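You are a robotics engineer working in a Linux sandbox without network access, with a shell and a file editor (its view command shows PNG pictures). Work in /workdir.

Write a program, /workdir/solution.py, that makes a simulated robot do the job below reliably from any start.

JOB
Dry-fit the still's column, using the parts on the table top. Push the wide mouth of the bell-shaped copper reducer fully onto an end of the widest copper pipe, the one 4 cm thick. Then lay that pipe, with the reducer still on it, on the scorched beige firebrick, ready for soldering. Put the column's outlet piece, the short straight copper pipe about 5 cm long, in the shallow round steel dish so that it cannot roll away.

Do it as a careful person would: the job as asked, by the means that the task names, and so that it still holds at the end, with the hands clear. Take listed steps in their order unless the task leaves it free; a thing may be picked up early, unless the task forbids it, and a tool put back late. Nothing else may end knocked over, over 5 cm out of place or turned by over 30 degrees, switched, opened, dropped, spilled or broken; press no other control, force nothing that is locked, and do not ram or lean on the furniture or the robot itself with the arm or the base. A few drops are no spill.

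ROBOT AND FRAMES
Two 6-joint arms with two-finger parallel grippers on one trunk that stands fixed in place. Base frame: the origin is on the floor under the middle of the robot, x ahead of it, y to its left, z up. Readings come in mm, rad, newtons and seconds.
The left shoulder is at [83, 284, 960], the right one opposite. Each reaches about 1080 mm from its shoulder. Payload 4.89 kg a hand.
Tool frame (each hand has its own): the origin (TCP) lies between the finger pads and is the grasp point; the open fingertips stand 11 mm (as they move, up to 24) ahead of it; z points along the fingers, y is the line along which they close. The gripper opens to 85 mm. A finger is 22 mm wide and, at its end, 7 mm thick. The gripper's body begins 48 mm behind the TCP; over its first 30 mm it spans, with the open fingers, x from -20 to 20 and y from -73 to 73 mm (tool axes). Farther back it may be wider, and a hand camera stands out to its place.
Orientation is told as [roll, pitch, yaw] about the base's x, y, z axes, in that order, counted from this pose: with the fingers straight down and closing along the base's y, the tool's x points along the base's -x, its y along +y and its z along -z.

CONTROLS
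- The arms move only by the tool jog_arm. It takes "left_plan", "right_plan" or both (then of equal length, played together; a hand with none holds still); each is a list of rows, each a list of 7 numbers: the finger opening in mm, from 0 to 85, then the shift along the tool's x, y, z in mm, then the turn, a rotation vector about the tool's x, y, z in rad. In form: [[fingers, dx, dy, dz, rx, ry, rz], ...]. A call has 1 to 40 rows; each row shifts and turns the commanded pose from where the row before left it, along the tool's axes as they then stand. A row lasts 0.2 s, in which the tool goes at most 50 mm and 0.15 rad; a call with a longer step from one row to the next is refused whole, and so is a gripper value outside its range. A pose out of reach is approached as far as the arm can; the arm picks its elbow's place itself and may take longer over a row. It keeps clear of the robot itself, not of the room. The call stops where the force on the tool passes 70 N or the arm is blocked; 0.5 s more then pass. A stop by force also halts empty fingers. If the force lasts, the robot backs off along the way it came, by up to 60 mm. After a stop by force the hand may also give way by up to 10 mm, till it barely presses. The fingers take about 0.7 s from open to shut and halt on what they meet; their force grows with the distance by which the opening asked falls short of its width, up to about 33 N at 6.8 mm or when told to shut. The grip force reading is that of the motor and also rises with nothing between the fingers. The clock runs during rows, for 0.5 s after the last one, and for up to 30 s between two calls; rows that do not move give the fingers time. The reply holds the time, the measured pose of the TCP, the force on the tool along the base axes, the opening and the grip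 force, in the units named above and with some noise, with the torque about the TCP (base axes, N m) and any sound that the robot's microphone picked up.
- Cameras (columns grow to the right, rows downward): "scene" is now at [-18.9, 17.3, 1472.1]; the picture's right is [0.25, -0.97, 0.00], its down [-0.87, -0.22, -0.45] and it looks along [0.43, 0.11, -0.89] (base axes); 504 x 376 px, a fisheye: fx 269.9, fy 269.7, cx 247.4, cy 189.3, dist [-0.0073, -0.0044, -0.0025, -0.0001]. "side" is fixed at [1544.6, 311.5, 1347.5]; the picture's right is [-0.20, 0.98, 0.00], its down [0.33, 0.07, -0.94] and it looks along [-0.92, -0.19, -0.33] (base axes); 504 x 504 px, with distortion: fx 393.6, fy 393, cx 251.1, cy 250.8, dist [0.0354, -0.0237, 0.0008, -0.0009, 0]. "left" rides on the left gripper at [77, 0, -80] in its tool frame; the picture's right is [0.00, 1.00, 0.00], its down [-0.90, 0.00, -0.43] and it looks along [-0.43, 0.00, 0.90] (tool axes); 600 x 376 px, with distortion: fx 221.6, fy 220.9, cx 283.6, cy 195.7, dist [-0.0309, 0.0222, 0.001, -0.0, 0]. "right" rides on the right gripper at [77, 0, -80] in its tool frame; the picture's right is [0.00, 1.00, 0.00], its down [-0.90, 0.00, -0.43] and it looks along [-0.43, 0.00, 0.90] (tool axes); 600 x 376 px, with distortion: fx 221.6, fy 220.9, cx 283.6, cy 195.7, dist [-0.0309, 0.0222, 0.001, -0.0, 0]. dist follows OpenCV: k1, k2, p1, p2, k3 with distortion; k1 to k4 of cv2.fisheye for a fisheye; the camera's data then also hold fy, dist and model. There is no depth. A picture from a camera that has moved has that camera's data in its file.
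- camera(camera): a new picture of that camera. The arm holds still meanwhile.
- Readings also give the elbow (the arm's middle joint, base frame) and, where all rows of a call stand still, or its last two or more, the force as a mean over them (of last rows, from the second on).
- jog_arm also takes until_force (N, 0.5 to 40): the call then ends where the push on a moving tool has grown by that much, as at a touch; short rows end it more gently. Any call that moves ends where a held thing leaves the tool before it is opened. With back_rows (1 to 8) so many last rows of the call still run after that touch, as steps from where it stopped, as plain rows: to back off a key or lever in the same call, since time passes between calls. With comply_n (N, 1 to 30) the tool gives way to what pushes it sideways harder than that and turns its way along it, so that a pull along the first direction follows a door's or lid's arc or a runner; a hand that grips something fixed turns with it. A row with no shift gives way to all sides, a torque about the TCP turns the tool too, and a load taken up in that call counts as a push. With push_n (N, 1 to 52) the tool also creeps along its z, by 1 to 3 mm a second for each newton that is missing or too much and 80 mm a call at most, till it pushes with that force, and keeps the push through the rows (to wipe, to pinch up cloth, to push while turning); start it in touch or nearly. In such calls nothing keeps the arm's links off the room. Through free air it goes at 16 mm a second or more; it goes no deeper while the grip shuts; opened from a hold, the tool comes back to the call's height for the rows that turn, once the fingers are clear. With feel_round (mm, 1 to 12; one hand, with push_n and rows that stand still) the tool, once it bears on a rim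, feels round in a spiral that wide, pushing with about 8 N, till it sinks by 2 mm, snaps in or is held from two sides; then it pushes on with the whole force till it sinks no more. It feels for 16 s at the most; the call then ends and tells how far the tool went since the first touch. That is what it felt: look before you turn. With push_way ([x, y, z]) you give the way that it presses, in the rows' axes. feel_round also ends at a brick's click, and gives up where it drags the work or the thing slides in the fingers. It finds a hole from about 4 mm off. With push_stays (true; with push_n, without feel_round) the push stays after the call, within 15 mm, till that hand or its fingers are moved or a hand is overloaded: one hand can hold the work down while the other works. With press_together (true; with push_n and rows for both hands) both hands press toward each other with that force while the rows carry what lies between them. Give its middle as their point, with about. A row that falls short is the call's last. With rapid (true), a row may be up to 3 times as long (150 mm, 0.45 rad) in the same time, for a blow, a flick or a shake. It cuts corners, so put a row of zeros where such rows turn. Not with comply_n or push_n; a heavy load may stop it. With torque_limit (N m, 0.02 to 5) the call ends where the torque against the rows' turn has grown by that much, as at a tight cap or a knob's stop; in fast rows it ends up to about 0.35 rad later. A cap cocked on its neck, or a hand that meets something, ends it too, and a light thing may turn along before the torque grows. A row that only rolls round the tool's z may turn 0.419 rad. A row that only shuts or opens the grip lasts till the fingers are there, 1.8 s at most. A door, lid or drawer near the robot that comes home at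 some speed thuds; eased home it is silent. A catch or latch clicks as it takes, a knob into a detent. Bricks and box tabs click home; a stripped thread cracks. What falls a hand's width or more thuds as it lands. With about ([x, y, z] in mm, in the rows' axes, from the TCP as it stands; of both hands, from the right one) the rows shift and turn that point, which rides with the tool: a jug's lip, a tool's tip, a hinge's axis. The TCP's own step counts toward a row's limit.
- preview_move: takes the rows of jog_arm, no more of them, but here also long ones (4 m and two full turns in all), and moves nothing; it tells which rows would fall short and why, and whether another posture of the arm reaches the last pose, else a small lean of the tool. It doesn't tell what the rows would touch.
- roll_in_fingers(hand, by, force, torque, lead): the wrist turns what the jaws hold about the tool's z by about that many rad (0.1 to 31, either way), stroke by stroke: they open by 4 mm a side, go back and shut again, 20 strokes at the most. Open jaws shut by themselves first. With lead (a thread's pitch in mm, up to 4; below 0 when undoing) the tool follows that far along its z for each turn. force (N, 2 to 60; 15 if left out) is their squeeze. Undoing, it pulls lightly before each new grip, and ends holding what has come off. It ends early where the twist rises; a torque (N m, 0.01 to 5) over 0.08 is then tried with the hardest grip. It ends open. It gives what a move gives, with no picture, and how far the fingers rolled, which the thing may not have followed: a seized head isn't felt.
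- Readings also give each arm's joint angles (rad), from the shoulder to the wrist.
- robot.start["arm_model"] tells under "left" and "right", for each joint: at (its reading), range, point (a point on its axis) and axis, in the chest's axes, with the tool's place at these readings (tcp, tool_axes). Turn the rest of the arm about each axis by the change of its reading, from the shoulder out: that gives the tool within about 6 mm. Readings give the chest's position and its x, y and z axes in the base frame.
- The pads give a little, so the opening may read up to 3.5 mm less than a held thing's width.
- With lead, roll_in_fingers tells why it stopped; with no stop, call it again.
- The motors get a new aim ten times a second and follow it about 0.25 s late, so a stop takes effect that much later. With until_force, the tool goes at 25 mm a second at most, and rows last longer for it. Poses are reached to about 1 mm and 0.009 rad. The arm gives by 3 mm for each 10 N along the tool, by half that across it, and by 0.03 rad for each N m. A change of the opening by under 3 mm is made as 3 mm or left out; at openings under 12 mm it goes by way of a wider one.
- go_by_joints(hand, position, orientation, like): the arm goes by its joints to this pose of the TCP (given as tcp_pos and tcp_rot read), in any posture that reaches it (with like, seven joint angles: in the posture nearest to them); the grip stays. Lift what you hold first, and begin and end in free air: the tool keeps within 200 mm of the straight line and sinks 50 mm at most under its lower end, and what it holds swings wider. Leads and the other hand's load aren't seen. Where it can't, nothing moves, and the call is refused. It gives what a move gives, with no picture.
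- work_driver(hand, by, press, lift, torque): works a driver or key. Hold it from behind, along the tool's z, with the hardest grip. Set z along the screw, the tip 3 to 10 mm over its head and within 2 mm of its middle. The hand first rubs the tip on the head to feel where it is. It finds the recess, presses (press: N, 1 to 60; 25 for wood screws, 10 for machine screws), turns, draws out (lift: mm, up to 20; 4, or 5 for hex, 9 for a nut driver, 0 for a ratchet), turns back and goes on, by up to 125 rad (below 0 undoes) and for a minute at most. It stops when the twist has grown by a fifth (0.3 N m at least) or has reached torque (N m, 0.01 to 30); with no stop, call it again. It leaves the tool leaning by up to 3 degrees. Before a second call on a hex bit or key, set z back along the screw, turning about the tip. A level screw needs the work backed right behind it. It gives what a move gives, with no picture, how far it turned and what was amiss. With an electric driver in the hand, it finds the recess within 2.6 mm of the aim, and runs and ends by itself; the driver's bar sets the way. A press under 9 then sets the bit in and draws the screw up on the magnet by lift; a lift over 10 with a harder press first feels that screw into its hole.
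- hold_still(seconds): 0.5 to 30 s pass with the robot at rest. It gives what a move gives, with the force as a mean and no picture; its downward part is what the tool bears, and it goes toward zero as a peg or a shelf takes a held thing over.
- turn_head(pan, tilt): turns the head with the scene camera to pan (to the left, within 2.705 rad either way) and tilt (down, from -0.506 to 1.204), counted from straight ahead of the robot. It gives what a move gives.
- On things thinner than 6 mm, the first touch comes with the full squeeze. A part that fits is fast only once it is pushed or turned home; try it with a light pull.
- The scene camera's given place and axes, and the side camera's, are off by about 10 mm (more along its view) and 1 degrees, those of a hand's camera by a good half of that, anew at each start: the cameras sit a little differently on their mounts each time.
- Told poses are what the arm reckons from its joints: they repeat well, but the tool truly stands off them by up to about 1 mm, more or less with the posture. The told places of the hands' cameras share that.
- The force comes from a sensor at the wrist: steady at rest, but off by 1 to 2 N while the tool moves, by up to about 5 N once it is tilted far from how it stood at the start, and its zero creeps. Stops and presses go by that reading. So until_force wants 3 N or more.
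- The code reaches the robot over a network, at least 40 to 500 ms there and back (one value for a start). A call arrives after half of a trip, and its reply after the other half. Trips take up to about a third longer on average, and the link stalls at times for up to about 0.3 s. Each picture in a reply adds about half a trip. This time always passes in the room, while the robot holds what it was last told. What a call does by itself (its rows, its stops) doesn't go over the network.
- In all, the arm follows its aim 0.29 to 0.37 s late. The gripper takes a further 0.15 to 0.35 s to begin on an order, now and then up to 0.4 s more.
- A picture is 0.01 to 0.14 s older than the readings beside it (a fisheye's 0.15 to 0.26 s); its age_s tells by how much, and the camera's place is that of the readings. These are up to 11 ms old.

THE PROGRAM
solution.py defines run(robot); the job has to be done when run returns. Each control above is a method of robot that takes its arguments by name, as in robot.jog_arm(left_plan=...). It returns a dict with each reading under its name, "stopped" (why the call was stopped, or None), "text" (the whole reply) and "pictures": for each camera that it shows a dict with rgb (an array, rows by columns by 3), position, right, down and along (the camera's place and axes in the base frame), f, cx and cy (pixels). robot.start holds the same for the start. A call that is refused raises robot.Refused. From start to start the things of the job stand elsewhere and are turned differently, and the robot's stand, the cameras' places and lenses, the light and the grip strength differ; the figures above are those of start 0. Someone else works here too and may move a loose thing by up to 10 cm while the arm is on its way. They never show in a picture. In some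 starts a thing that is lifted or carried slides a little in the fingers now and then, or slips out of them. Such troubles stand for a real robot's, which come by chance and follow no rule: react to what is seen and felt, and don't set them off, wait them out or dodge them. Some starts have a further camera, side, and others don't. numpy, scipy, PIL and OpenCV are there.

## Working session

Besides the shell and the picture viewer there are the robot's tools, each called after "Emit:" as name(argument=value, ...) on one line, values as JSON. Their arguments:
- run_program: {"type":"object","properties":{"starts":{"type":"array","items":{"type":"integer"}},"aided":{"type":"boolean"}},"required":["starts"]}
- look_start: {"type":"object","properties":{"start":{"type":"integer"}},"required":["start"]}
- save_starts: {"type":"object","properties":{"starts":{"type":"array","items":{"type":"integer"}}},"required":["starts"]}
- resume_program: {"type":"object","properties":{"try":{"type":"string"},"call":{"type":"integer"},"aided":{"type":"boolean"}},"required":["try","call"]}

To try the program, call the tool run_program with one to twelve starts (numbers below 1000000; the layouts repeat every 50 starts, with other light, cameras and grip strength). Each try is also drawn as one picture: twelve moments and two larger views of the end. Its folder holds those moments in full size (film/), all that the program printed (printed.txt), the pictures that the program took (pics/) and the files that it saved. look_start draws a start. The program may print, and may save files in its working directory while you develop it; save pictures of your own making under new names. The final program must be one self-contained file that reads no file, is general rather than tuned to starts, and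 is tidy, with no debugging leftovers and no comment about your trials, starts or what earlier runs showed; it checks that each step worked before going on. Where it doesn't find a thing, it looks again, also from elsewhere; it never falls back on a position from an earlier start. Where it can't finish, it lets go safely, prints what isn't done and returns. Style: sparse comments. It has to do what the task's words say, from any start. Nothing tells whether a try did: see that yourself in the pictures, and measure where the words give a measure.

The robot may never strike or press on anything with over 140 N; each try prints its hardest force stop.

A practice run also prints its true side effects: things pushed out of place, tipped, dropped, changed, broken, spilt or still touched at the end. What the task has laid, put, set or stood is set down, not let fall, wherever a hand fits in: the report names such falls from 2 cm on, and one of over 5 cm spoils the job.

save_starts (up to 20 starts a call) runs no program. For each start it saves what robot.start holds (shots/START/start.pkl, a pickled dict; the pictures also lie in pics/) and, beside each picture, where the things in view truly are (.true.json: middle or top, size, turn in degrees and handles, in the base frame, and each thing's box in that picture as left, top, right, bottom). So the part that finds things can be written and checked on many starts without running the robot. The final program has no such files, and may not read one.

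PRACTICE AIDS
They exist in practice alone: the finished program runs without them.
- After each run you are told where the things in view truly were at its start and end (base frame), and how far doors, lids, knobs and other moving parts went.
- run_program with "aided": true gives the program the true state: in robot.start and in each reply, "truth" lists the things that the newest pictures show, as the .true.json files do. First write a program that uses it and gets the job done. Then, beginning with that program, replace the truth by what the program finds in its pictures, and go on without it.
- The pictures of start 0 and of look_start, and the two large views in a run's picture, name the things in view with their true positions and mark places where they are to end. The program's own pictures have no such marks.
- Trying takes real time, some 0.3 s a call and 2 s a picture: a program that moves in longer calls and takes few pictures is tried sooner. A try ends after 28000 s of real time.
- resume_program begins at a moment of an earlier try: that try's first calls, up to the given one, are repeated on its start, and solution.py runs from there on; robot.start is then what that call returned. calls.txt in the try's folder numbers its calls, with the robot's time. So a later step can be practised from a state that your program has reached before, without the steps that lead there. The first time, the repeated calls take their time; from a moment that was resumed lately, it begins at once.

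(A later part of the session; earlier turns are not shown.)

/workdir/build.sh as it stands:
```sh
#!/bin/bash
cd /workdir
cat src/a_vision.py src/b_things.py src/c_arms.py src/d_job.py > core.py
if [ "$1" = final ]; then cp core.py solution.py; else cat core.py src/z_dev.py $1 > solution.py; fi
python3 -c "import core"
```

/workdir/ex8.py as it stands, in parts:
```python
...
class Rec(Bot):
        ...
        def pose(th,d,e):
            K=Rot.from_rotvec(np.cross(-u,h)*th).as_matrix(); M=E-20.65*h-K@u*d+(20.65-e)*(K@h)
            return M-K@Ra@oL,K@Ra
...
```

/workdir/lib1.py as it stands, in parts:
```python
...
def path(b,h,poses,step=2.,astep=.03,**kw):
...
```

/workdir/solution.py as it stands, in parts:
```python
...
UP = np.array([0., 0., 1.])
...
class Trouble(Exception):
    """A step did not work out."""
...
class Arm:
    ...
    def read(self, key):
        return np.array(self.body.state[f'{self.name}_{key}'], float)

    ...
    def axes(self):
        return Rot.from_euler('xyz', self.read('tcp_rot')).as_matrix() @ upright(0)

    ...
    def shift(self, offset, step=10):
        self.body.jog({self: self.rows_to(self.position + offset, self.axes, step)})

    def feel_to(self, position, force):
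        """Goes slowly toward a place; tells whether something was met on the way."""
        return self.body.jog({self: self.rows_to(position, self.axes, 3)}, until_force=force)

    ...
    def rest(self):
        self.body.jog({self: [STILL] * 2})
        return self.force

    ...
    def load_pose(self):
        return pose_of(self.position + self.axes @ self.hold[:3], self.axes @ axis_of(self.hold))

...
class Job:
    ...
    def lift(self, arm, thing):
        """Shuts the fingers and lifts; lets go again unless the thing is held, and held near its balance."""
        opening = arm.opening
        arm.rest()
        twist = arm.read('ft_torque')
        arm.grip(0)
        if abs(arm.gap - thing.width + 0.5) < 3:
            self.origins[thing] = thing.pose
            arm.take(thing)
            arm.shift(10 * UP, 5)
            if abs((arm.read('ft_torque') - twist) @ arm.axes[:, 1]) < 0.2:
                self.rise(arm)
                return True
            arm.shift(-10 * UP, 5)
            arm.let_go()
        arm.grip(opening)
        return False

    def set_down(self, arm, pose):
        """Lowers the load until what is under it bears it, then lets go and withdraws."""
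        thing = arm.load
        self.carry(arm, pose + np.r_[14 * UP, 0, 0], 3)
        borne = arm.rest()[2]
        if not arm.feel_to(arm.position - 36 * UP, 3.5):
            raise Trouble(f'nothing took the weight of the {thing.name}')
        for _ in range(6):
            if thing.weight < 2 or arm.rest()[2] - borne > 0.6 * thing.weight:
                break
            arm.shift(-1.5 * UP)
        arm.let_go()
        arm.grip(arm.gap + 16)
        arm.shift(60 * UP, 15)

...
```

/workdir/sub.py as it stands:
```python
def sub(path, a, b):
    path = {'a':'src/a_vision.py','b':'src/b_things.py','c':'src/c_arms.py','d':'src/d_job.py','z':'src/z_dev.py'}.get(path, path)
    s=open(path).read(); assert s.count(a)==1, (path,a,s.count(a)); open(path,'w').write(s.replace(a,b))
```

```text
truly, at the start (base frame, mm): wide copper pipe middle [703.0, -13.0, 911.0], turned -94.0 degrees; firebrick top [600.0, -380.0, 922.0], turned 90.0 degrees; short copper pipe middle [864.0, 230.0, 898.0], turned -5.0 degrees; steel parts dish middle [588.0, 454.0, 912.0], turned -107.0 degrees; medium copper pipe middle [626.0, 242.0, 901.0], turned -23.0 degrees; 29 cm thin copper pipe middle [688.0, 204.0, 898.0], turned -22.0 degrees; first bend of the large copper sheet middle [728.0, -150.0, 890.0], turned to -0.0 degrees (shut 0.0, open 45.0); second bend of the large copper sheet middle [728.0, -93.0, 890.0], turned to -0.0 degrees (shut 0.0, open 45.0); seventh bend of the large copper sheet middle [728.0, 247.0, 890.0], turned to 0.0 degrees (shut 0.0, open 45.0); large copper sheet middle [728.0, 191.0, 890.0], turned 90.0 degrees; third bend of the large copper sheet middle [728.0, -36.0, 890.0], turned to 0.0 degrees (shut 0.0, open 45.0); eighth bend of the large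 copper sheet middle [728.0, 304.0, 890.0], turned to -0.0 degrees (shut 0.0, open 45.0); sixth bend of the large copper sheet middle [728.0, 134.0, 890.0], turned to 0.0 degrees (shut 0.0, open 45.0); firebrick middle [600.0, -380.0, 906.0], turned 90.0 degrees; fourth bend of the large copper sheet middle [728.0, 21.0, 890.0], turned to -0.0 degrees (shut 0.0, open 45.0); ninth bend of the large copper sheet middle [728.0, 361.0, 890.0], turned to -0.0 degrees (shut 0.0, open 45.0)
truly, at the end (base frame, mm): wide copper pipe middle [600.0, -375.0, 942.0], turned 0.0 degrees; firebrick top [600.0, -380.0, 922.0], turned 90.0 degrees; short copper pipe middle [588.0, 452.0, 912.0], turned -6.0 degrees; steel parts dish middle [588.0, 454.0, 912.0], turned -107.0 degrees; firebrick middle [600.0, -380.0, 906.0], turned 90.0 degrees; copper tee middle [727.0, 463.0, 909.0], turned -40.0 degrees; copper reducer coupling middle [599.0, -215.0, 942.0], turned 0.0 degrees; tenth bend of the large copper sheet middle [728.0, 418.0, 890.0], turned to -0.0 degrees (shut 0.0, open 45.0); eleventh bend of the large copper sheet middle [728.0, 474.0, 890.0], turned to 0.0 degrees (shut 0.0, open 45.0); copper tee middle [752.0, 442.0, 902.0], turned -35.0 degrees; medium copper pipe middle [626.0, 242.0, 901.0], turned -23.0 degrees; ninth bend of the large copper sheet middle [728.0, 361.0, 890.0], turned to -0.0 degrees (shut 0.0, open 45.0); twelfth bend of the large copper sheet middle [728.0, 531.0, 890.0], turned to -0.0 degrees (shut 0.0, open 45.0); eighth bend of the large copper sheet middle [728.0, 304.0, 890.0], turned to -0.0 degrees (shut 0.0, open 45.0); flat copper ring middle [558.0, 676.0, 890.0], turned 90.0 degrees; seventh bend of the large copper sheet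 middle [728.0, 247.0, 890.0], turned to 0.0 degrees (shut 0.0, open 45.0)
truly, parts that move: first bend of the large copper sheet turns from 0 (shut) to 45 (open) degrees: -0 at the start, -0 to -0 on the way, -0 at the end; second bend of the large copper sheet turns from 0 (shut) to 45 (open) degrees: -0 at the start, -0 to -0 on the way, -0 at the end; seventh bend of the large copper sheet turns from 0 (shut) to 45 (open) degrees: 0 at the start, 0 to 0 on the way, 0 at the end; third bend of the large copper sheet turns from 0 (shut) to 45 (open) degrees: 0 at the start, 0 to 0 on the way, 0 at the end; eighth bend of the large copper sheet turns from 0 (shut) to 45 (open) degrees: -0 at the start, -0 to -0 on the way, -0 at the end; sixth bend of the large copper sheet turns from 0 (shut) to 45 (open) degrees: 0 at the start, 0 to 0 on the way, 0 at the end; fourth bend of the large copper sheet turns from 0 (shut) to 45 (open) degrees: -0 at the start, -0 to -0 on the way, -0 at the end; ninth bend of the large copper sheet turns from 0 (shut) to 45 (open) degrees: -0 at the start, -0 to -0 on the way, -0 at the end
Done.

start 72: the program ran to its end; ended at 304 s after 167 calls; force stops 0; side effects: none; picture: runs/025_start72/film.png
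truly, at the start (base frame, mm): wide copper pipe middle [703.0, -13.0, 911.0], turned -94.0 degrees; firebrick top [600.0, -380.0, 922.0], turned 90.0 degrees; short copper pipe middle [864.0, 230.0, 898.0], turned -5.0 degrees; steel parts dish middle [600.0, 447.0, 912.0], turned -180.0 degrees; medium copper pipe middle [626.0, 242.0, 901.0], turned -23.0 degrees; 29 cm thin copper pipe middle [688.0, 204.0, 898.0], turned -22.0 degrees; firebrick middle [600.0, -380.0, 906.0], turned 90.0 degrees; seventh bend of the large copper sheet middle [728.0, 247.0, 890.0], turned to 0.0 degrees (shut 0.0, open 45.0); eighth bend of the large copper sheet middle [728.0, 304.0, 890.0], turned to -0.0 degrees (shut 0.0, open 45.0); large copper sheet middle [728.0, 191.0, 890.0], turned 90.0 degrees; ninth bend of the large copper sheet middle [728.0, 361.0, 890.0], turned to -0.0 degrees (shut 0.0, open 45.0); sixth bend of the large copper sheet middle [728.0, 134.0, 890.0], turned to 0.0 degrees (shut 0.0, open 45.0); tenth bend of the large copper sheet middle [728.0, 418.0, 890.0], turned to -0.0 degrees (shut 0.0, open 45.0); first bend of the large copper sheet middle [728.0, -150.0, 890.0], turned to -0.0 degrees (shut 0.0, open 45.0); copper tee middle [727.0, 463.0, 909.0], turned -40.0 degrees; copper tee middle [752.0, 442.0, 902.0], turned -35.0 degrees
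truly, at the end (base frame, mm): wide copper pipe middle [600.0, -378.0, 942.0], turned 0.0 degrees; firebrick top [600.0, -380.0, 922.0], turned 90.0 degrees; short copper pipe middle [599.0, 446.0, 912.0], turned -4.0 degrees; steel parts dish middle [600.0, 447.0, 912.0], turned -180.0 degrees; firebrick middle [600.0, -380.0, 906.0], turned 90.0 degrees; copper reducer coupling middle [599.0, -217.0, 942.0], turned -180.0 degrees; copper tee middle [727.0, 463.0, 909.0], turned -40.0 degrees; tenth bend of the large copper sheet middle [728.0, 418.0, 890.0], turned to -0.0 degrees (shut 0.0, open 45.0); eleventh bend of the large copper sheet middle [728.0, 474.0, 890.0], turned to 0.0 degrees (shut 0.0, open 45.0); medium copper pipe middle [626.0, 242.0, 901.0], turned -23.0 degrees; copper tee middle [752.0, 442.0, 902.0], turned -35.0 degrees; ninth bend of the large copper sheet middle [728.0, 361.0, 890.0], turned to -0.0 degrees (shut 0.0, open 45.0); twelfth bend of the large copper sheet middle [728.0, 531.0, 890.0], turned to -0.0 degrees (shut 0.0, open 45.0); eighth bend of the large copper sheet middle [728.0, 304.0, 890.0], turned to -0.0 degrees (shut 0.0, open 45.0); flat copper ring middle [558.0, 676.0, 890.0], turned 90.0 degrees; seventh bend of the large copper sheet middle [728.0, 247.0, 890.0], turned to 0.0 degrees (shut 0.0, open 45.0)
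truly, parts that move: seventh bend of the large copper sheet turns from 0 (shut) to 45 (open) degrees: 0 at the start, 0 to 0 on the way, 0 at the end; eighth bend of the large copper sheet turns from 0 (shut) to 45 (open) degrees: -0 at the start, -0 to -0 on the way, -0 at the end; ninth bend of the large copper sheet turns from 0 (shut) to 45 (open) degrees: -0 at the start, -0 to -0 on the way, -0 at the end; sixth bend of the large copper sheet turns from 0 (shut) to 45 (open) degrees: 0 at the start, 0 to 0 on the way, 0 at the end; tenth bend of the large copper sheet turns from 0 (shut) to 45 (open) degrees: -0 at the start, -0 to -0 on the way, -0 at the end; first bend of the large copper sheet turns from 0 (shut) to 45 (open) degrees: -0 at the start, -0 to -0 on the way, -0 at the end; fifth bend of the large copper sheet turns from 0 (shut) to 45 (open) degrees: -0 at the start, -0 to -0 on the way, -0 at the end; fourth bend of the large copper sheet turns from 0 (shut) to 45 (open) degrees: -0 at the start, -0 to -0 on the way, -0 at the end
TROUBLE 121.7 lift the reducer slipped out of the fingers
Done.

start 75: the program ran to its end; ended at 276 s after 141 calls; force stops 0; side effects: none; picture: runs/025_start75/film.png
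truly, at the start (base frame, mm): wide copper pipe middle [653.0, -13.0, 911.0], turned -94.0 degrees; firebrick top [550.0, -380.0, 922.0], turned 90.0 degrees; short copper pipe middle [814.0, 230.0, 898.0], turned -5.0 degrees; steel parts dish middle [543.0, 468.0, 912.0], turned -92.0 degrees; medium copper pipe middle [576.0, 242.0, 901.0], turned -23.0 degrees; 29 cm thin copper pipe middle [638.0, 204.0, 898.0], turned -22.0 degrees; first bend of the large copper sheet middle [678.0, -150.0, 890.0], turned to -0.0 degrees (shut 0.0, open 45.0); second bend of the large copper sheet middle [678.0, -93.0, 890.0], turned to -0.0 degrees (shut 0.0, open 45.0); third bend of the large copper sheet middle [678.0, -36.0, 890.0], turned to 0.0 degrees (shut 0.0, open 45.0); seventh bend of the large copper sheet middle [678.0, 247.0, 890.0], turned to 0.0 degrees (shut 0.0, open 45.0); firebrick middle [550.0, -380.0, 906.0], turned 90.0 degrees; eighth bend of the large copper sheet middle [678.0, 304.0, 890.0], turned to -0.0 degrees (shut 0.0, open 45.0); large copper sheet middle [678.0, 191.0, 890.0], turned 90.0 degrees; ninth bend of the large copper sheet middle [678.0, 361.0, 890.0], turned to -0.0 degrees (shut 0.0, open 45.0); fourth bend of the large copper sheet middle [678.0, 21.0, 890.0], turned to -0.0 degrees (shut 0.0, open 45.0); sixth bend of the large copper sheet middle [678.0, 134.0, 890.0], turned to 0.0 degrees (shut 0.0, open 45.0)
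truly, at the end (base frame, mm): wide copper pipe middle [549.0, -377.0, 942.0], turned 0.0 degrees; firebrick top [550.0, -380.0, 922.0], turned 90.0 degrees; short copper pipe middle [542.0, 467.0, 912.0], turned -6.0 degrees; steel parts dish middle [543.0, 468.0, 912.0], turned -92.0 degrees; firebrick middle [550.0, -380.0, 906.0], turned 90.0 degrees; copper tee middle [677.0, 463.0, 909.0], turned -40.0 degrees; tenth bend of the large copper sheet middle [678.0, 418.0, 890.0], turned to -0.0 degrees (shut 0.0, open 45.0); copper tee middle [702.0, 442.0, 902.0], turned -35.0 degrees; eleventh bend of the large copper sheet middle [678.0, 474.0, 890.0], turned to -0.0 degrees (shut 0.0, open 45.0); ninth bend of the large copper sheet middle [678.0, 361.0, 890.0], turned to -0.0 degrees (shut 0.0, open 45.0); copper reducer coupling middle [550.0, -216.0, 942.0], turned 0.0 degrees; twelfth bend of the large copper sheet middle [678.0, 531.0, 890.0], turned to -0.0 degrees (shut 0.0, open 45.0); medium copper pipe middle [576.0, 242.0, 901.0], turned -23.0 degrees; eighth bend of the large copper sheet middle [678.0, 304.0, 890.0], turned to -0.0 degrees (shut 0.0, open 45.0); right-angle copper elbow middle [769.0, 469.0, 900.0], turned 28.0 degrees; shallow copper elbow middle [768.0, 383.0, 900.0], turned -158.0 degrees
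truly, parts that move: first bend of the large copper sheet turns from 0 (shut) to 45 (open) degrees: -0 at the start, -0 to -0 on the way, -0 at the end; second bend of the large copper sheet turns from 0 (shut) to 45 (open) degrees: -0 at the start, -0 to -0 on the way, -0 at the end; third bend of the large copper sheet turns from 0 (shut) to 45 (open) degrees: 0 at the start, 0 to 0 on the way, 0 at the end; seventh bend of the large copper sheet turns from 0 (shut) to 45 (open) degrees: 0 at the start, 0 to 0 on the way, 0 at the end; eighth bend of the large copper sheet turns from 0 (shut) to 45 (open) degrees: -0 at the start, -0 to -0 on the way, -0 at the end; ninth bend of the large copper sheet turns from 0 (shut) to 45 (open) degrees: -0 at the start, -0 to -0 on the way, -0 at the end; fourth bend of the large copper sheet turns from 0 (shut) to 45 (open) degrees: -0 at the start, -0 to -0 on the way, -0 at the end; sixth bend of the large copper sheet turns from 0 (shut) to 45 (open) degrees: 0 at the start, 0 to 0 on the way, 0 at the end
Done.

start 76: the program ran to its end; ended at 282 s after 153 calls; force stops 0; side effects: none; picture: runs/025_start76/film.png
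truly, at the start (base frame, mm): wide copper pipe middle [703.0, 37.0, 911.0], turned -94.0 degrees; firebrick top [600.0, -330.0, 922.0], turned 90.0 degrees; short copper pipe middle [864.0, 280.0, 898.0], turned -5.0 degrees; steel parts dish middle [585.0, 504.0, 912.0], turned 101.0 degrees; medium copper pipe middle [626.0, 292.0, 901.0], turned -23.0 degrees; firebrick middle [600.0, -330.0, 906.0], turned 90.0 degrees; 29 cm thin copper pipe middle [688.0, 254.0, 898.0], turned -22.0 degrees; first bend of the large copper sheet middle [728.0, -100.0, 890.0], turned to -0.0 degrees (shut 0.0, open 45.0); second bend of the large copper sheet middle [728.0, -43.0, 890.0], turned to -0.0 degrees (shut 0.0, open 45.0); third bend of the large copper sheet middle [728.0, 14.0, 890.0], turned to 0.0 degrees (shut 0.0, open 45.0); seventh bend of the large copper sheet middle [728.0, 297.0, 890.0], turned to 0.0 degrees (shut 0.0, open 45.0); large copper sheet middle [728.0, 241.0, 890.0], turned 90.0 degrees; eighth bend of the large copper sheet middle [728.0, 354.0, 890.0], turned to -0.0 degrees (shut 0.0, open 45.0); fourth bend of the large copper sheet middle [728.0, 71.0, 890.0], turned to -0.0 degrees (shut 0.0, open 45.0); sixth bend of the large copper sheet middle [728.0, 184.0, 890.0], turned to 0.0 degrees (shut 0.0, open 45.0); ninth bend of the large copper sheet middle [728.0, 411.0, 890.0], turned to -0.0 degrees (shut 0.0, open 45.0)
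truly, at the end (base frame, mm): wide copper pipe middle [600.0, -325.0, 942.0], turned 0.0 degrees; firebrick top [600.0, -330.0, 922.0], turned 90.0 degrees; short copper pipe middle [587.0, 505.0, 912.0], turned -4.0 degrees; steel parts dish middle [585.0, 504.0, 912.0], turned 101.0 degrees; firebrick middle [600.0, -330.0, 906.0], turned 90.0 degrees; medium copper pipe middle [626.0, 292.0, 902.0], turned -23.0 degrees; ninth bend of the large copper sheet middle [728.0, 411.0, 890.0], turned to -0.0 degrees (shut 0.0, open 45.0); copper tee middle [727.0, 513.0, 909.0], turned -40.0 degrees; tenth bend of the large copper sheet middle [728.0, 468.0, 890.0], turned to -0.0 degrees (shut 0.0, open 45.0); eighth bend of the large copper sheet middle [728.0, 354.0, 890.0], turned to -0.0 degrees (shut 0.0, open 45.0); copper tee middle [752.0, 492.0, 902.0], turned -35.0 degrees; eleventh bend of the large copper sheet middle [728.0, 524.0, 890.0], turned to 0.0 degrees (shut 0.0, open 45.0); 29 cm thin copper pipe middle [688.0, 254.0, 899.0], turned -22.0 degrees; seventh bend of the large copper sheet middle [728.0, 297.0, 890.0], turned to 0.0 degrees (shut 0.0, open 45.0); copper reducer coupling middle [601.0, -165.0, 942.0], turned 0.0 degrees; twelfth bend of the large copper sheet middle [728.0, 581.0, 890.0], turned to -0.0 degrees (shut 0.0, open 45.0)
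truly, parts that move: first bend of the large copper sheet turns from 0 (shut) to 45 (open) degrees: -0 at the start, -0 to -0 on the way, -0 at the end; second bend of the large copper sheet turns from 0 (shut) to 45 (open) degrees: -0 at the start, -0 to -0 on the way, -0 at the end; third bend of the large copper sheet turns from 0 (shut) to 45 (open) degrees: 0 at the start, 0 to 0 on the way, -0 at the end; seventh bend of the large copper sheet turns from 0 (shut) to 45 (open) degrees: 0 at the start, 0 to 0 on the way, 0 at the end; eighth bend of the large copper sheet turns from 0 (shut) to 45 (open) degrees: -0 at the start, -0 to -0 on the way, -0 at the end; fourth bend of the large copper sheet turns from 0 (shut) to 45 (open) degrees: -0 at the start, -0 to -0 on the way, 0 at the end; sixth bend of the large copper sheet turns from 0 (shut) to 45 (open) degrees: 0 at the start, 0 to 0 on the way, 0 at the end; ninth bend of the large copper sheet turns from 0 (shut) to 45 (open) degrees: -0 at the start, -0 to -0 on the way, -0 at the end
Done.

start 77: the program ran to its end; ended at 255 s after 141 calls; force stops 0; side effects: none; picture: runs/025_start77/film.png
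truly, at the start (base frame, mm): wide copper pipe middle [703.0, -13.0, 911.0], turned -94.0 degrees; firebrick top [600.0, -380.0, 922.0], turned 90.0 degrees; short copper pipe middle [864.0, 230.0, 898.0], turned -5.0 degrees; steel parts dish middle [582.0, 484.0, 912.0], turned 95.0 degrees; medium copper pipe middle [626.0, 242.0, 901.0], turned -23.0 degrees; 29 cm thin copper pipe middle [688.0, 204.0, 898.0], turned -22.0 degrees; firebrick middle [600.0, -380.0, 906.0], turned 90.0 degrees; first bend of the large copper sheet middle [728.0, -150.0, 890.0], turned to -0.0 degrees (shut 0.0, open 45.0); second bend of the large copper sheet middle [728.0, -93.0, 890.0], turned to -0.0 degrees (shut 0.0, open 45.0); seventh bend of the large copper sheet middle [728.0, 247.0, 890.0], turned to 0.0 degrees (shut 0.0, open 45.0); large copper sheet middle [728.0, 191.0, 890.0], turned 90.0 degrees; eighth bend of the large copper sheet middle [728.0, 304.0, 890.0], turned to -0.0 degrees (shut 0.0, open 45.0); sixth bend of the large copper sheet middle [728.0, 134.0, 890.0], turned to 0.0 degrees (shut 0.0, open 45.0); third bend of the large copper sheet middle [728.0, -36.0, 890.0], turned to 0.0 degrees (shut 0.0, open 45.0); ninth bend of the large copper sheet middle [728.0, 361.0, 890.0], turned to -0.0 degrees (shut 0.0, open 45.0); fifth bend of the large copper sheet middle [728.0, 77.0, 890.0], turned to -0.0 degrees (shut 0.0, open 45.0)
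truly, at the end (base frame, mm): wide copper pipe middle [600.0, -378.0, 942.0], turned 0.0 degrees; firebrick top [600.0, -380.0, 922.0], turned 90.0 degrees; short copper pipe middle [580.0, 483.0, 912.0], turned -6.0 degrees; steel parts dish middle [582.0, 484.0, 912.0], turned 95.0 degrees; firebrick middle [600.0, -380.0, 906.0], turned 90.0 degrees; copper reducer coupling middle [601.0, -217.0, 942.0], turned 0.0 degrees; copper tee middle [727.0, 463.0, 909.0], turned -40.0 degrees; tenth bend of the large copper sheet middle [728.0, 418.0, 890.0], turned to -0.0 degrees (shut 0.0, open 45.0); eleventh bend of the large copper sheet middle [728.0, 474.0, 890.0], turned to -0.0 degrees (shut 0.0, open 45.0); copper tee middle [752.0, 442.0, 902.0], turned -35.0 degrees; medium copper pipe middle [626.0, 242.0, 901.0], turned -23.0 degrees; ninth bend of the large copper sheet middle [728.0, 361.0, 890.0], turned to -0.0 degrees (shut 0.0, open 45.0); twelfth bend of the large copper sheet middle [728.0, 531.0, 890.0], turned to -0.0 degrees (shut 0.0, open 45.0); eighth bend of the large copper sheet middle [728.0, 304.0, 890.0], turned to -0.0 degrees (shut 0.0, open 45.0); flat copper ring middle [558.0, 676.0, 890.0], turned 90.0 degrees; seventh bend of the large copper sheet middle [728.0, 247.0, 890.0], turned to 0.0 degrees (shut 0.0, open 45.0)
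truly, parts that move: first bend of the large copper sheet turns from 0 (shut) to 45 (open) degrees: -0 at the start, -0 to -0 on the way, -0 at the end; second bend of the large copper sheet turns from 0 (shut) to 45 (open) degrees: -0 at the start, -0 to -0 on the way, -0 at the end; seventh bend of the large copper sheet turns from 0 (shut) to 45 (open) degrees: 0 at the start, 0 to 0 on the way, 0 at the end; eighth bend of the large copper sheet turns from 0 (shut) to 45 (open) degrees: -0 at the start, -0 to -0 on the way, -0 at the end; sixth bend of the large copper sheet turns from 0 (shut) to 45 (open) degrees: 0 at the start, 0 to 0 on the way, 0 at the end; third bend of the large copper sheet turns from 0 (shut) to 45 (open) degrees: 0 at the start, 0 to 0 on the way, 0 at the end; ninth bend of the large copper sheet turns from 0 (shut) to 45 (open) degrees: -0 at the start, -0 to -0 on the way, -0 at the end; fifth bend of the large copper sheet turns from 0 (shut) to 45 (open) degrees: -0 at the start, -0 to -0 on the way, -0 at the end
Done.

start 78: the program ran to its end; ended at 294 s after 137 calls; force stops 0; side effects: none; picture: runs/025_start78/film.png
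truly, at the start (base frame, mm): wide copper pipe middle [703.0, -13.0, 911.0], turned -94.0 degrees; firebrick top [600.0, -380.0, 922.0], turned 90.0 degrees; short copper pipe middle [864.0, 230.0, 898.0], turned -5.0 degrees; steel parts dish middle [587.0, 472.0, 912.0], turned -1.0 degrees; medium copper pipe middle [626.0, 242.0, 901.0], turned -23.0 degrees; 29 cm thin copper pipe middle [688.0, 204.0, 898.0], turned -22.0 degrees; seventh bend of the large copper sheet middle [728.0, 247.0, 890.0], turned to 0.0 degrees (shut 0.0, open 45.0); eighth bend of the large copper sheet middle [728.0, 304.0, 890.0], turned to -0.0 degrees (shut 0.0, open 45.0); large copper sheet middle [728.0, 191.0, 890.0], turned 90.0 degrees; ninth bend of the large copper sheet middle [728.0, 361.0, 890.0], turned to -0.0 degrees (shut 0.0, open 45.0); firebrick middle [600.0, -380.0, 906.0], turned 90.0 degrees; first bend of the large copper sheet middle [728.0, -150.0, 890.0], turned to -0.0 degrees (shut 0.0, open 45.0); sixth bend of the large copper sheet middle [728.0, 134.0, 890.0], turned to 0.0 degrees (shut 0.0, open 45.0); tenth bend of the large copper sheet middle [728.0, 418.0, 890.0], turned to -0.0 degrees (shut 0.0, open 45.0); second bend of the large copper sheet middle [728.0, -93.0, 890.0], turned to -0.0 degrees (shut 0.0, open 45.0); copper tee middle [727.0, 463.0, 909.0], turned -40.0 degrees
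truly, at the end (base frame, mm): wide copper pipe middle [600.0, -377.0, 942.0], turned 0.0 degrees; firebrick top [600.0, -380.0, 922.0], turned 90.0 degrees; short copper pipe middle [586.0, 471.0, 912.0], turned -4.0 degrees; steel parts dish middle [587.0, 472.0, 912.0], turned -1.0 degrees; firebrick middle [600.0, -380.0, 906.0], turned 90.0 degrees; copper reducer coupling middle [600.0, -217.0, 942.0], turned 0.0 degrees; copper tee middle [727.0, 463.0, 909.0], turned -40.0 degrees; tenth bend of the large copper sheet middle [728.0, 418.0, 890.0], turned to -0.0 degrees (shut 0.0, open 45.0); eleventh bend of the large copper sheet middle [728.0, 474.0, 890.0], turned to -0.0 degrees (shut 0.0, open 45.0); copper tee middle [752.0, 442.0, 902.0], turned -35.0 degrees; medium copper pipe middle [626.0, 242.0, 901.0], turned -23.0 degrees; ninth bend of the large copper sheet middle [728.0, 361.0, 890.0], turned to -0.0 degrees (shut 0.0, open 45.0); twelfth bend of the large copper sheet middle [728.0, 531.0, 890.0], turned to -0.0 degrees (shut 0.0, open 45.0); eighth bend of the large copper sheet middle [728.0, 304.0, 890.0], turned to -0.0 degrees (shut 0.0, open 45.0); flat copper ring middle [558.0, 676.0, 890.0], turned 90.0 degrees; seventh bend of the large copper sheet middle [728.0, 247.0, 890.0], turned to 0.0 degrees (shut 0.0, open 45.0)
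truly, parts that move: seventh bend of the large copper sheet turns from 0 (shut) to 45 (open) degrees: 0 at the start, 0 to 0 on the way, 0 at the end; eighth bend of the large copper sheet turns from 0 (shut) to 45 (open) degrees: -0 at the start, -0 to -0 on the way, -0 at the end; ninth bend of the large copper sheet turns from 0 (shut) to 45 (open) degrees: -0 at the start, -0 to -0 on the way, -0 at the end; first bend of the large copper sheet turns from 0 (shut) to 45 (open) degrees: -0 at the start, -0 to -0 on the way, -0 at the end; sixth bend of the large copper sheet turns from 0 (shut) to 45 (open) degrees: 0 at the start, 0 to 0 on the way, 0 at the end; tenth bend of the large copper sheet turns from 0 (shut) to 45 (open) degrees: -0 at the start, -0 to -0 on the way, -0 at the end; second bend of the large copper sheet turns from 0 (shut) to 45 (open) degrees: -0 at the start, -0 to -0 on the way, -0 at the end; fifth bend of the large copper sheet turns from 0 (shut) to 45 (open) degrees: -0 at the start, -0 to -0 on the way, -0 at the end
Done.

start 79: the program ran to its end; ended at 304 s after 143 calls; force stops 0; side effects: none; picture: runs/025_start79/film.png
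truly, at the start (base frame, mm): wide copper pipe middle [703.0, -13.0, 911.0], turned -94.0 degrees; firebrick top [600.0, -380.0, 922.0], turned 90.0 degrees; short copper pipe middle [864.0, 230.0, 898.0], turned -5.0 degrees; steel parts dish middle [588.0, 480.0, 912.0], turned -92.0 degrees; medium copper pipe middle [626.0, 242.0, 901.0], turned -23.0 degrees; firebrick middle [600.0, -380.0, 906.0], turned 90.0 degrees; 29 cm thin copper pipe middle [688.0, 204.0, 898.0], turned -22.0 degrees; eighth bend of the large copper sheet middle [728.0, 304.0, 890.0], turned to -0.0 degrees (shut 0.0, open 45.0); ninth bend of the large copper sheet middle [728.0, 361.0, 890.0], turned to -0.0 degrees (shut 0.0, open 45.0); seventh bend of the large copper sheet middle [728.0, 247.0, 890.0], turned to 0.0 degrees (shut 0.0, open 45.0); first bend of the large copper sheet middle [728.0, -150.0, 890.0], turned to -0.0 degrees (shut 0.0, open 45.0); tenth bend of the large copper sheet middle [728.0, 418.0, 890.0], turned to -0.0 degrees (shut 0.0, open 45.0); copper tee middle [727.0, 463.0, 909.0], turned -40.0 degrees; large copper sheet middle [728.0, 191.0, 890.0], turned 90.0 degrees; second bend of the large copper sheet middle [728.0, -93.0, 890.0], turned to -0.0 degrees (shut 0.0, open 45.0); copper tee middle [752.0, 442.0, 902.0], turned -35.0 degrees
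truly, at the end (base frame, mm): wide copper pipe middle [600.0, -376.0, 942.0], turned 0.0 degrees; firebrick top [600.0, -380.0, 922.0], turned 90.0 degrees; short copper pipe middle [587.0, 478.0, 912.0], turned -5.0 degrees; steel parts dish middle [588.0, 480.0, 912.0], turned -92.0 degrees; firebrick middle [600.0, -380.0, 906.0], turned 90.0 degrees; copper reducer coupling middle [600.0, -215.0, 942.0], turned 0.0 degrees; copper tee middle [727.0, 463.0, 909.0], turned -40.0 degrees; tenth bend of the large copper sheet middle [728.0, 418.0, 890.0], turned to -0.0 degrees (shut 0.0, open 45.0); eleventh bend of the large copper sheet middle [728.0, 474.0, 890.0], turned to -0.0 degrees (shut 0.0, open 45.0); medium copper pipe middle [626.0, 242.0, 901.0], turned -23.0 degrees; copper tee middle [752.0, 442.0, 902.0], turned -35.0 degrees; ninth bend of the large copper sheet middle [728.0, 361.0, 890.0], turned to -0.0 degrees (shut 0.0, open 45.0); twelfth bend of the large copper sheet middle [728.0, 531.0, 890.0], turned to -0.0 degrees (shut 0.0, open 45.0); eighth bend of the large copper sheet middle [728.0, 304.0, 890.0], turned to -0.0 degrees (shut 0.0, open 45.0); flat copper ring middle [558.0, 676.0, 890.0], turned 90.0 degrees; seventh bend of the large copper sheet middle [728.0, 247.0, 890.0], turned to 0.0 degrees (shut 0.0, open 45.0)
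truly, parts that move: eighth bend of the large copper sheet turns from 0 (shut) to 45 (open) degrees: -0 at the start, -0 to -0 on the way, -0 at the end; ninth bend of the large copper sheet turns from 0 (shut) to 45 (open) degrees: -0 at the start, -0 to -0 on the way, -0 at the end; seventh bend of the large copper sheet turns from 0 (shut) to 45 (open) degrees: 0 at the start, 0 to 0 on the way, 0 at the end; first bend of the large copper sheet turns from 0 (shut) to 45 (open) degrees: -0 at the start, -0 to -0 on the way, -0 at the end; tenth bend of the large copper sheet turns from 0 (shut) to 45 (open) degrees: -0 at the start, -0 to -0 on the way, -0 at the end; second bend of the large copper sheet turns from 0 (shut) to 45 (open) degrees: -0 at the start, -0 to -0 on the way, -0 at the end; sixth bend of the large copper sheet turns from 0 (shut) to 45 (open) degrees: 0 at the start, 0 to 0 on the way, 0 at the end; fifth bend of the large copper sheet turns from 0 (shut) to 45 (open) degrees: -0 at the start, -0 to -0 on the way, -0 at the end
Done.
```

```bash
cd /workdir
python3 summ.py 025 | cut -c1-900 | sed 's/^S.*Sdish:[^ ]* //' | grep -v "^==" ; grep "dish\|short pipe" runs/025_start66/log.txt | cut -c1-170 | tail -8; for s in 67 69 71 72 75 76 77 78 79; do grep "settle dish" runs/025_start$s/log.txt | cut -c14-100; done
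```

```text
wide :0.42 st0.47 st0.49 lift:T gf40.3 reduc:0.51 st0.43 st0.44 lift:T gf40.2 p8 hook:T p10 p16 [149.7 snap] p23 push:T fireb:0.35 pipe :0.39 fireb:0.27 short:0.27 st0.32 st0.40 lift:T gf40.9 dish:0.40 short:0.29
wide :0.43 st0.48 st0.49 lift:T gf30.9 reduc:0.50 st0.45 st0.43 lift:T gf30.3 p8 hook:T p10 p16 p23 [153.0 snap] p23 push:T fireb:0.39 pipe :0.41 fireb:0.29 short:0.21 st0.04 short:-0.07 Sshort:0.23@831,163/0.06@797,338 short:0.30 st0.32 st0.39 lift:T gf30.4 dish:0.40 short:0.31
wide :0.44 st0.06 wide :0.05 Swide :0.25@663,-80/0.09@627,-65 wide :0.44 st0.47 st0.48 lift:F gf0.1 wide :0.42 st0.47 st0.47 lift:T gf35.2 reduc:0.48 st0.45 st0.42 lift:T gf35.2 p8 hook:T p10 p16 [199.6 snap] p23 push:T fireb:0.38 pipe :0.41 fireb:0.29 short:0.31 st0.30 st0.40 lift:T gf35.6 dish:0.38 short:0.22
wide :0.46 st0.48 st0.48 lift:T gf29.5 reduc:0.48 st0.43 st0.43 lift:T gf30.1 p8 hook:T p10 p16 [165.6 snap] p23 push:T fireb:0.38 pipe :0.43 fireb:0.27 short:0.29 st0.30 st0.39 lift:T gf29.4 dish:0.38 short:0.29
wide :0.46 st0.48 st0.48 lift:T gf44.1 reduc:0.51 st0.45 st0.44 [121.7 TROUBLE in lift the reducer slipped out of the fingers] Sreduc:0.43@651,-145/0.20@704,-163 reduc:0.42 st0.42 st0.40 lift:T gf43.4 p8 hook:T p10 p16 p23 [211.2 snap] p23 push:T fireb:0.37 pipe :0.42 fireb:0.30 short:0.30 st0.34 st0.42 lift:T gf44.1 dish:0.40 short:0.28
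wide :0.48 st0.48 st0.47 lift:T gf37.7 reduc:0.51 st0.45 st0.42 lift:T gf37.7 p8 hook:T p10 p16 [169.9 snap] p23 push:T fireb:0.32 pipe :0.42 fireb:0.25 short:0.30 st0.31 st0.40 lift:T gf37.6 dish:0.40 short:0.32
wide :0.47 st0.11 wide :0.08 Swide :0.41@773,-1/0.13@756,29 wide :0.38 st0.48 st0.47 lift:T gf34.6 reduc:0.49 st0.44 st0.44 lift:T gf34.6 p8 hook:T p10 p16 p23 [184.6 snap] p23 push:T fireb:0.39 pipe :0.42 fireb:0.28 short:0.30 st0.33 st0.40 lift:T gf34.6 dish:0.38 short:0.28
wide :0.46 st0.49 st0.48 lift:T gf42.3 reduc:0.50 st0.45 st0.44 lift:T gf42.1 p8 hook:T p10 p16 [158.0 snap] p23 push:T fireb:0.38 pipe :0.39 fireb:0.28 short:0.30 st0.31 st0.41 lift:T gf42.9 dish:0.38 short:0.30
wide :0.44 st0.47 st0.47 lift:T gf40.0 reduc:0.50 st0.46 st0.45 lift:T gf39.1 p8 hook:T p10 p16 [185.5 snap] p23 push:T fireb:0.37 pipe :0.43 fireb:0.30 short:0.33 st0.32 st0.40 lift:T gf39.6 dish:0.41 short:0.27
wide :0.47 st0.49 st0.48 lift:T gf39.8 reduc:0.51 st0.43 st0.44 lift:T gf39.3 p8 hook:T p10 p16 p23 p23 [186.3 snap] p23 push:T fireb:0.37 pipe :0.40 fireb:0.27 short:0.31 st0.31 st0.41 lift:T gf39.6 dish:0.39 short:0.32
 195.9    57 still_there short pipe 0.32 [-0.73, -0.19, 0.17]
 200.0    57 still_there short pipe 0.40 [-0.33, -0.42, 0.2]
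 205.8    57 lift left short pipe -> True gap 15.3 gf 40.9 F [0.0, 0.2, -0.4] T [-0.01, -0.01, 0.0]
 205.8    57 pick left short pipe -> None 
 213.3    57 settle dish 0.40 [570.2, 506.4, 912.8, 0.0, 90.0] [0.4, 0.4] red 0.00
 213.3    57 locate left dish -> (.,.) [570.2, 506.4, 912.8, 0.0, 90.0]
 226.2    58 settle short pipe 0.29 [571.3, 525.6, 912.1, 84.6, 0.5] [0.42, 0.47, 0.54, 0.25] red 0.13
 226.2    58 locate left short pipe -> (.,.) [571.3, 525.6, 912.1, 84.6, 0.5]
settle dish 0.40 [588.5, 475.1, 913.1, 0.0, 90.0] [0.4, 0.4] red 0.00
settle dish 0.38 [587.7, 465.9, 913.0, 0.0, 90.0] [0.38, 0.38] red 0.00
settle dish 0.38 [587.4, 454.2, 912.7, 0.0, 90.0] [0.38, 0.38] red 0.00
settle dish 0.40 [599.5, 447.0, 913.0, 0.0, 90.0] [0.4, 0.4] red 0.00
settle dish 0.40 [542.5, 468.7, 913.3, 0.0, 90.0] [0.4, 0.4] red 0.00
settle dish 0.38 [584.7, 504.4, 912.8, 0.0, 90.0] [0.38, 0.38] red 0.00
settle dish 0.38 [581.2, 484.1, 912.2, 0.0, 90.0] [0.38, 0.38] red 0.00
settle dish 0.41 [586.0, 471.8, 913.3, 0.0, 90.0] [0.41, 0.41] red 0.00
settle dish 0.39 [587.4, 479.4, 912.2, 0.0, 90.0] [0.39, 0.39] red 0.00
```

```bash
cd /workdir && grep -v "  shot" runs/025_start66/log.txt | cut -c1-170 | awk '$1>203'; grep -v "  shot" runs/025_start69/log.txt | cut -c1-170 | awk '$1>95 && $1<135';  grep -v "  shot" runs/022_start20/log.txt | cut -c1-170 | awk '$1>425 && $1<460'; grep -v "  shot" runs/025_start72/log.txt | cut -c1-170 | awk '$1>110 && $1<150'
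```

```text
 205.8    57 lift left short pipe -> True gap 15.3 gf 40.9 F [0.0, 0.2, -0.4] T [-0.01, -0.01, 0.0]
 205.8    57 pick left short pipe -> None 
 211.3    57 see_load left -> True [-1.1, -0.3, 17.2, 180.7, -2.9]
 213.3    57 see_load left -> True [-1.7, -0.4, 18.1, 181.0, -3.8]
 213.3    57 settle dish 0.40 [570.2, 506.4, 912.8, 0.0, 90.0] [0.4, 0.4] red 0.00
 213.3    57 locate left dish -> (.,.) [570.2, 506.4, 912.8, 0.0, 90.0]
 217.3    57 rest left -> [0.3, 0.2, 0.3] 
 218.9    57 stop stopped in row 5 (left hand): the force on the tool changed by as much
 218.9    57 feel_to left [569.5, 505.7, 909.6] 3.50 -> True [569.7, 505.5, 937.1] F [0.2, 0.4, 0.3]
 222.2    57 set_down left [570.2, 506.4, 913.3, 84.6, 0.0] -> None 
 226.2    58 settle short pipe 0.29 [571.3, 525.6, 912.1, 84.6, 0.5] [0.42, 0.47, 0.54, 0.25] red 0.13
 226.2    58 locate left short pipe -> (.,.) [571.3, 525.6, 912.1, 84.6, 0.5]
 226.2    58 stow_outlet -> None 
 226.2    58 put_back left -> None 
 231.1    58 put_back right -> None 
  99.9    52 settle wide pipe 0.44 [662.7, -79.9, 910.3, -173.3, 0.1] [0.51, 0.53, 0.49, 0.37] red 0.13
  99.9    52 locate right wide pipe -> (.,.) [662.7, -79.9, 910.3, -173.3, 0.1]
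 101.9    52 still_there wide pipe 0.47 [-0.29, 0.03, 0.35]
 106.0    52 feel_to right [675.63, -78.38, 915.26] 5 -> False [674.9, -78.9, 915.1] F [0.3, 0.6, 1.8]
 106.0    52 still_there wide pipe 0.48 [-0.33, 0.13, 1.02]
 107.5    52 rest right -> [0.8, 0.6, 1.9] 
 114.2    52 lift right wide pipe -> False gap 57.3 gf 0.1 F [0.7, 0.0, 1.3] T [0.0, 0.12, 0.08]
 120.8    52 settle wide pipe 0.42 [662.5, -79.8, 910.4, 6.7, -0.2] [0.5, 0.53, 0.34, 0.45] red 0.13
 120.8    52 locate right wide pipe -> (.,.) [662.5, -79.8, 910.4, 6.7, -0.2]
 123.7    53 still_there wide pipe 0.47 [1.3, 0.58, 0.28]
 127.7    53 feel_to right [675.42, -78.24, 915.38] 5 -> False [675.6, -77.7, 915.0] F [0.3, 0.2, 1.5]
 127.7    53 still_there wide pipe 0.47 [0.59, 0.66, 0.68]
 129.2    53 rest right -> [0.0, 0.4, 1.7] 
 133.6    53 lift right wide pipe -> True gap 40.5 gf 35.2 F [0.0, 0.4, -3.9] T [-0.05, -0.08, 0.04]
 133.6    53 pick right wide pipe -> None 
 426.6   116 rest left -> [0.5, 0.6, -0.5] 
 432.9   116 lift left short pipe -> False gap 31.1 gf 0.0 F [-0.2, 0.1, 0.5] T [-0.05, 0.02, 0.0]
 439.8   117 settle short pipe 0.29 [813.0, 229.9, 897.6, 87.4, 1.4] [0.33, 0.37, 0.44, 0.18] red 0.13
 439.8   117 locate left short pipe -> (.,.) [813.0, 229.9, 897.6, 87.4, 1.4]
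 450.3   117 still_there short pipe 0.29 [-0.76, -0.8, 0.11]
 454.9   117 feel_to left [812.95, 229.86, 916.22] 5 -> False [813.2, 229.8, 916.1] F [-0.2, -0.2, 0.9]
 454.9   117 still_there short pipe 0.36 [-0.09, -0.69, 1.14]
 456.6   117 rest left -> [-0.1, -0.2, 0.6] 
 110.1    54 still_there reducer 0.45 [0.13, 0.16, -0.49]
 114.6    54 feel_to left [759.08, 68.36, 918.44] 5 -> False [759.0, 68.4, 917.4] F [-0.8, 0.8, 0.9]
 114.6    54 still_there reducer 0.44 [-0.25, 0.27, -0.35]
 116.2    54 rest left -> [-0.4, 0.2, 0.8] 
 121.7    54 TROUBLE in lift the reducer slipped out of the fingers
 132.1    62 search -> ((0.43,[651.4, -145.2, 914.5, 154.3, 0.5]),(0.20,[703.9, -162.9, 944.6, 88.0, 1.6])) reducer
```

```bash
cd /workdir && cat > tmp/ed4.py <<'E'
import sys; sys.path.insert(0,'/workdir')
from sub import sub
sub('d', """            arm.shift(10 * UP, 5)
            if abs((arm.read('ft_torque') - twist) @ arm.axes[:, 1]) < 0.2:""", """            arm.shift(10 * UP, 5)
            arm.rest()
            if thing.weight < 2 or abs((arm.read('ft_torque') - twist) @ arm.axes[:, 1]) < 0.2:""")
sub('d', """        if not arm.feel_to(arm.position - 36 * UP, 3.5):
            raise Trouble(f'nothing took the weight of the {thing.name}')
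        for _ in range(6):""", """        lowest = arm.position - 36 * UP
        for _ in range(2):
            if not arm.feel_to(lowest, 3.5):
                raise Trouble(f'nothing took the weight of the {thing.name}')
            if thing.weight > 2 or arm.load_pose()[2] < pose[2] + 3:
                break
        for _ in range(6):""")
E
python3 tmp/ed4.py && ./build.sh final && sed -n '/def lift/,/def put_back/p' solution.py && grep -n "open(\|pickle\|import\|print(" solution.py; grep -n -i "trial\|start [0-9]\|run [0-9]\|debug\|earlier\|practice" solution.py; grep -n "#" solution.py | grep -v "# ----"; cp solution.py tmp/final_026.py
```

```text
    def lift(self, arm, thing):
        """Shuts the fingers and lifts; lets go again unless the thing is held, and held near its balance."""
        opening = arm.opening
        arm.rest()
        twist = arm.read('ft_torque')
        arm.grip(0)
        if abs(arm.gap - thing.width + 0.5) < 3:
            self.origins[thing] = thing.pose
            arm.take(thing)
            arm.shift(10 * UP, 5)
            arm.rest()
            if thing.weight < 2 or abs((arm.read('ft_torque') - twist) @ arm.axes[:, 1]) < 0.2:
                self.rise(arm)
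                return True
            arm.shift(-10 * UP, 5)
            arm.let_go()
        arm.grip(opening)
        return False

    def set_down(self, arm, pose):
        """Lowers the load until what is under it bears it, then lets go and withdraws."""
        thing = arm.load
        self.carry(arm, pose + np.r_[14 * UP, 0, 0], 3)
        borne = arm.rest()[2]
        lowest = arm.position - 36 * UP
        for _ in range(2):
            if not arm.feel_to(lowest, 3.5):
                raise Trouble(f'nothing took the weight of the {thing.name}')
            if thing.weight > 2 or arm.load_pose()[2] < pose[2] + 3:
                break
        for _ in range(6):
            if thing.weight < 2 or arm.rest()[2] - borne > 0.6 * thing.weight:
                break
            arm.shift(-1.5 * UP)
        arm.let_go()
        arm.grip(arm.gap + 16)
        arm.shift(60 * UP, 15)

    def put_back(self, arm):
6:import cv2
7:import numpy as np
8:from scipy.ndimage import gaussian_filter1d
9:from scipy.spatial.transform import Rotation as Rot
1297:        print('\n'.join(undone) or 'Done.')
266:# Edges of one fully open finger and of the palm, in the tool's frame.
328:    rests = ()          # (height of the middle, rise) in which it can lie
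329:    stands = ()         # (ahead, aside, height) of the TCP for close views
405:    balance = 13.       # where to grasp it, between its balance points without the reducer and with it
466:        # Sides that run on beyond the ends belong to a longer pipe.
737:OVERVIEW, CRUISE = 190., 170.       # a free hand's TCP over the table
738:CLEARANCE = 58.                     # a load's underside over the table
741:GIVE, HOLDER_GIVE = 0.66, 0.38      # mm for each newton between the hands: both arms together, the held pipe alone
```

```bash
cd /workdir && cat > tmp/ed5.py <<'E'
import sys; sys.path.insert(0,'/workdir')
from sub import sub
sub('d', "            if thing.weight < 2 or abs((arm.read('ft_torque')", "            if not thing.heavy or abs((arm.read('ft_torque')")
sub('d', "            if thing.weight > 2 or arm.load_pose()[2] < pose[2] + 3:", "            if thing.heavy or arm.load_pose()[2] < pose[2] + 3:")
sub('d', """        for _ in range(6):
            if thing.weight < 2 or arm.rest()[2]""", """        for _ in range(10):
            if not thing.heavy or arm.rest()[2]""")
sub('b', """    def certainty(self, views, pose):
        \"\"\"Low unless""", """    @property
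    def heavy(self):
        \"\"\"Whether the wrist can feel its weight.\"\"\"
        return self.weight > 2

    def certainty(self, views, pose):
        \"\"\"Low unless""")
E
python3 tmp/ed5.py && ./build.sh final && cp solution.py tmp/final_026.py && awk 'length>120' solution.py; tail -5 solution.py; md5sum solution.py
```

```text
        print('\n'.join(undone) or 'Done.')


def run(robot):
    Job(robot).run()
296dae07d7e7510da20b64acf242f6c8  solution.py
```

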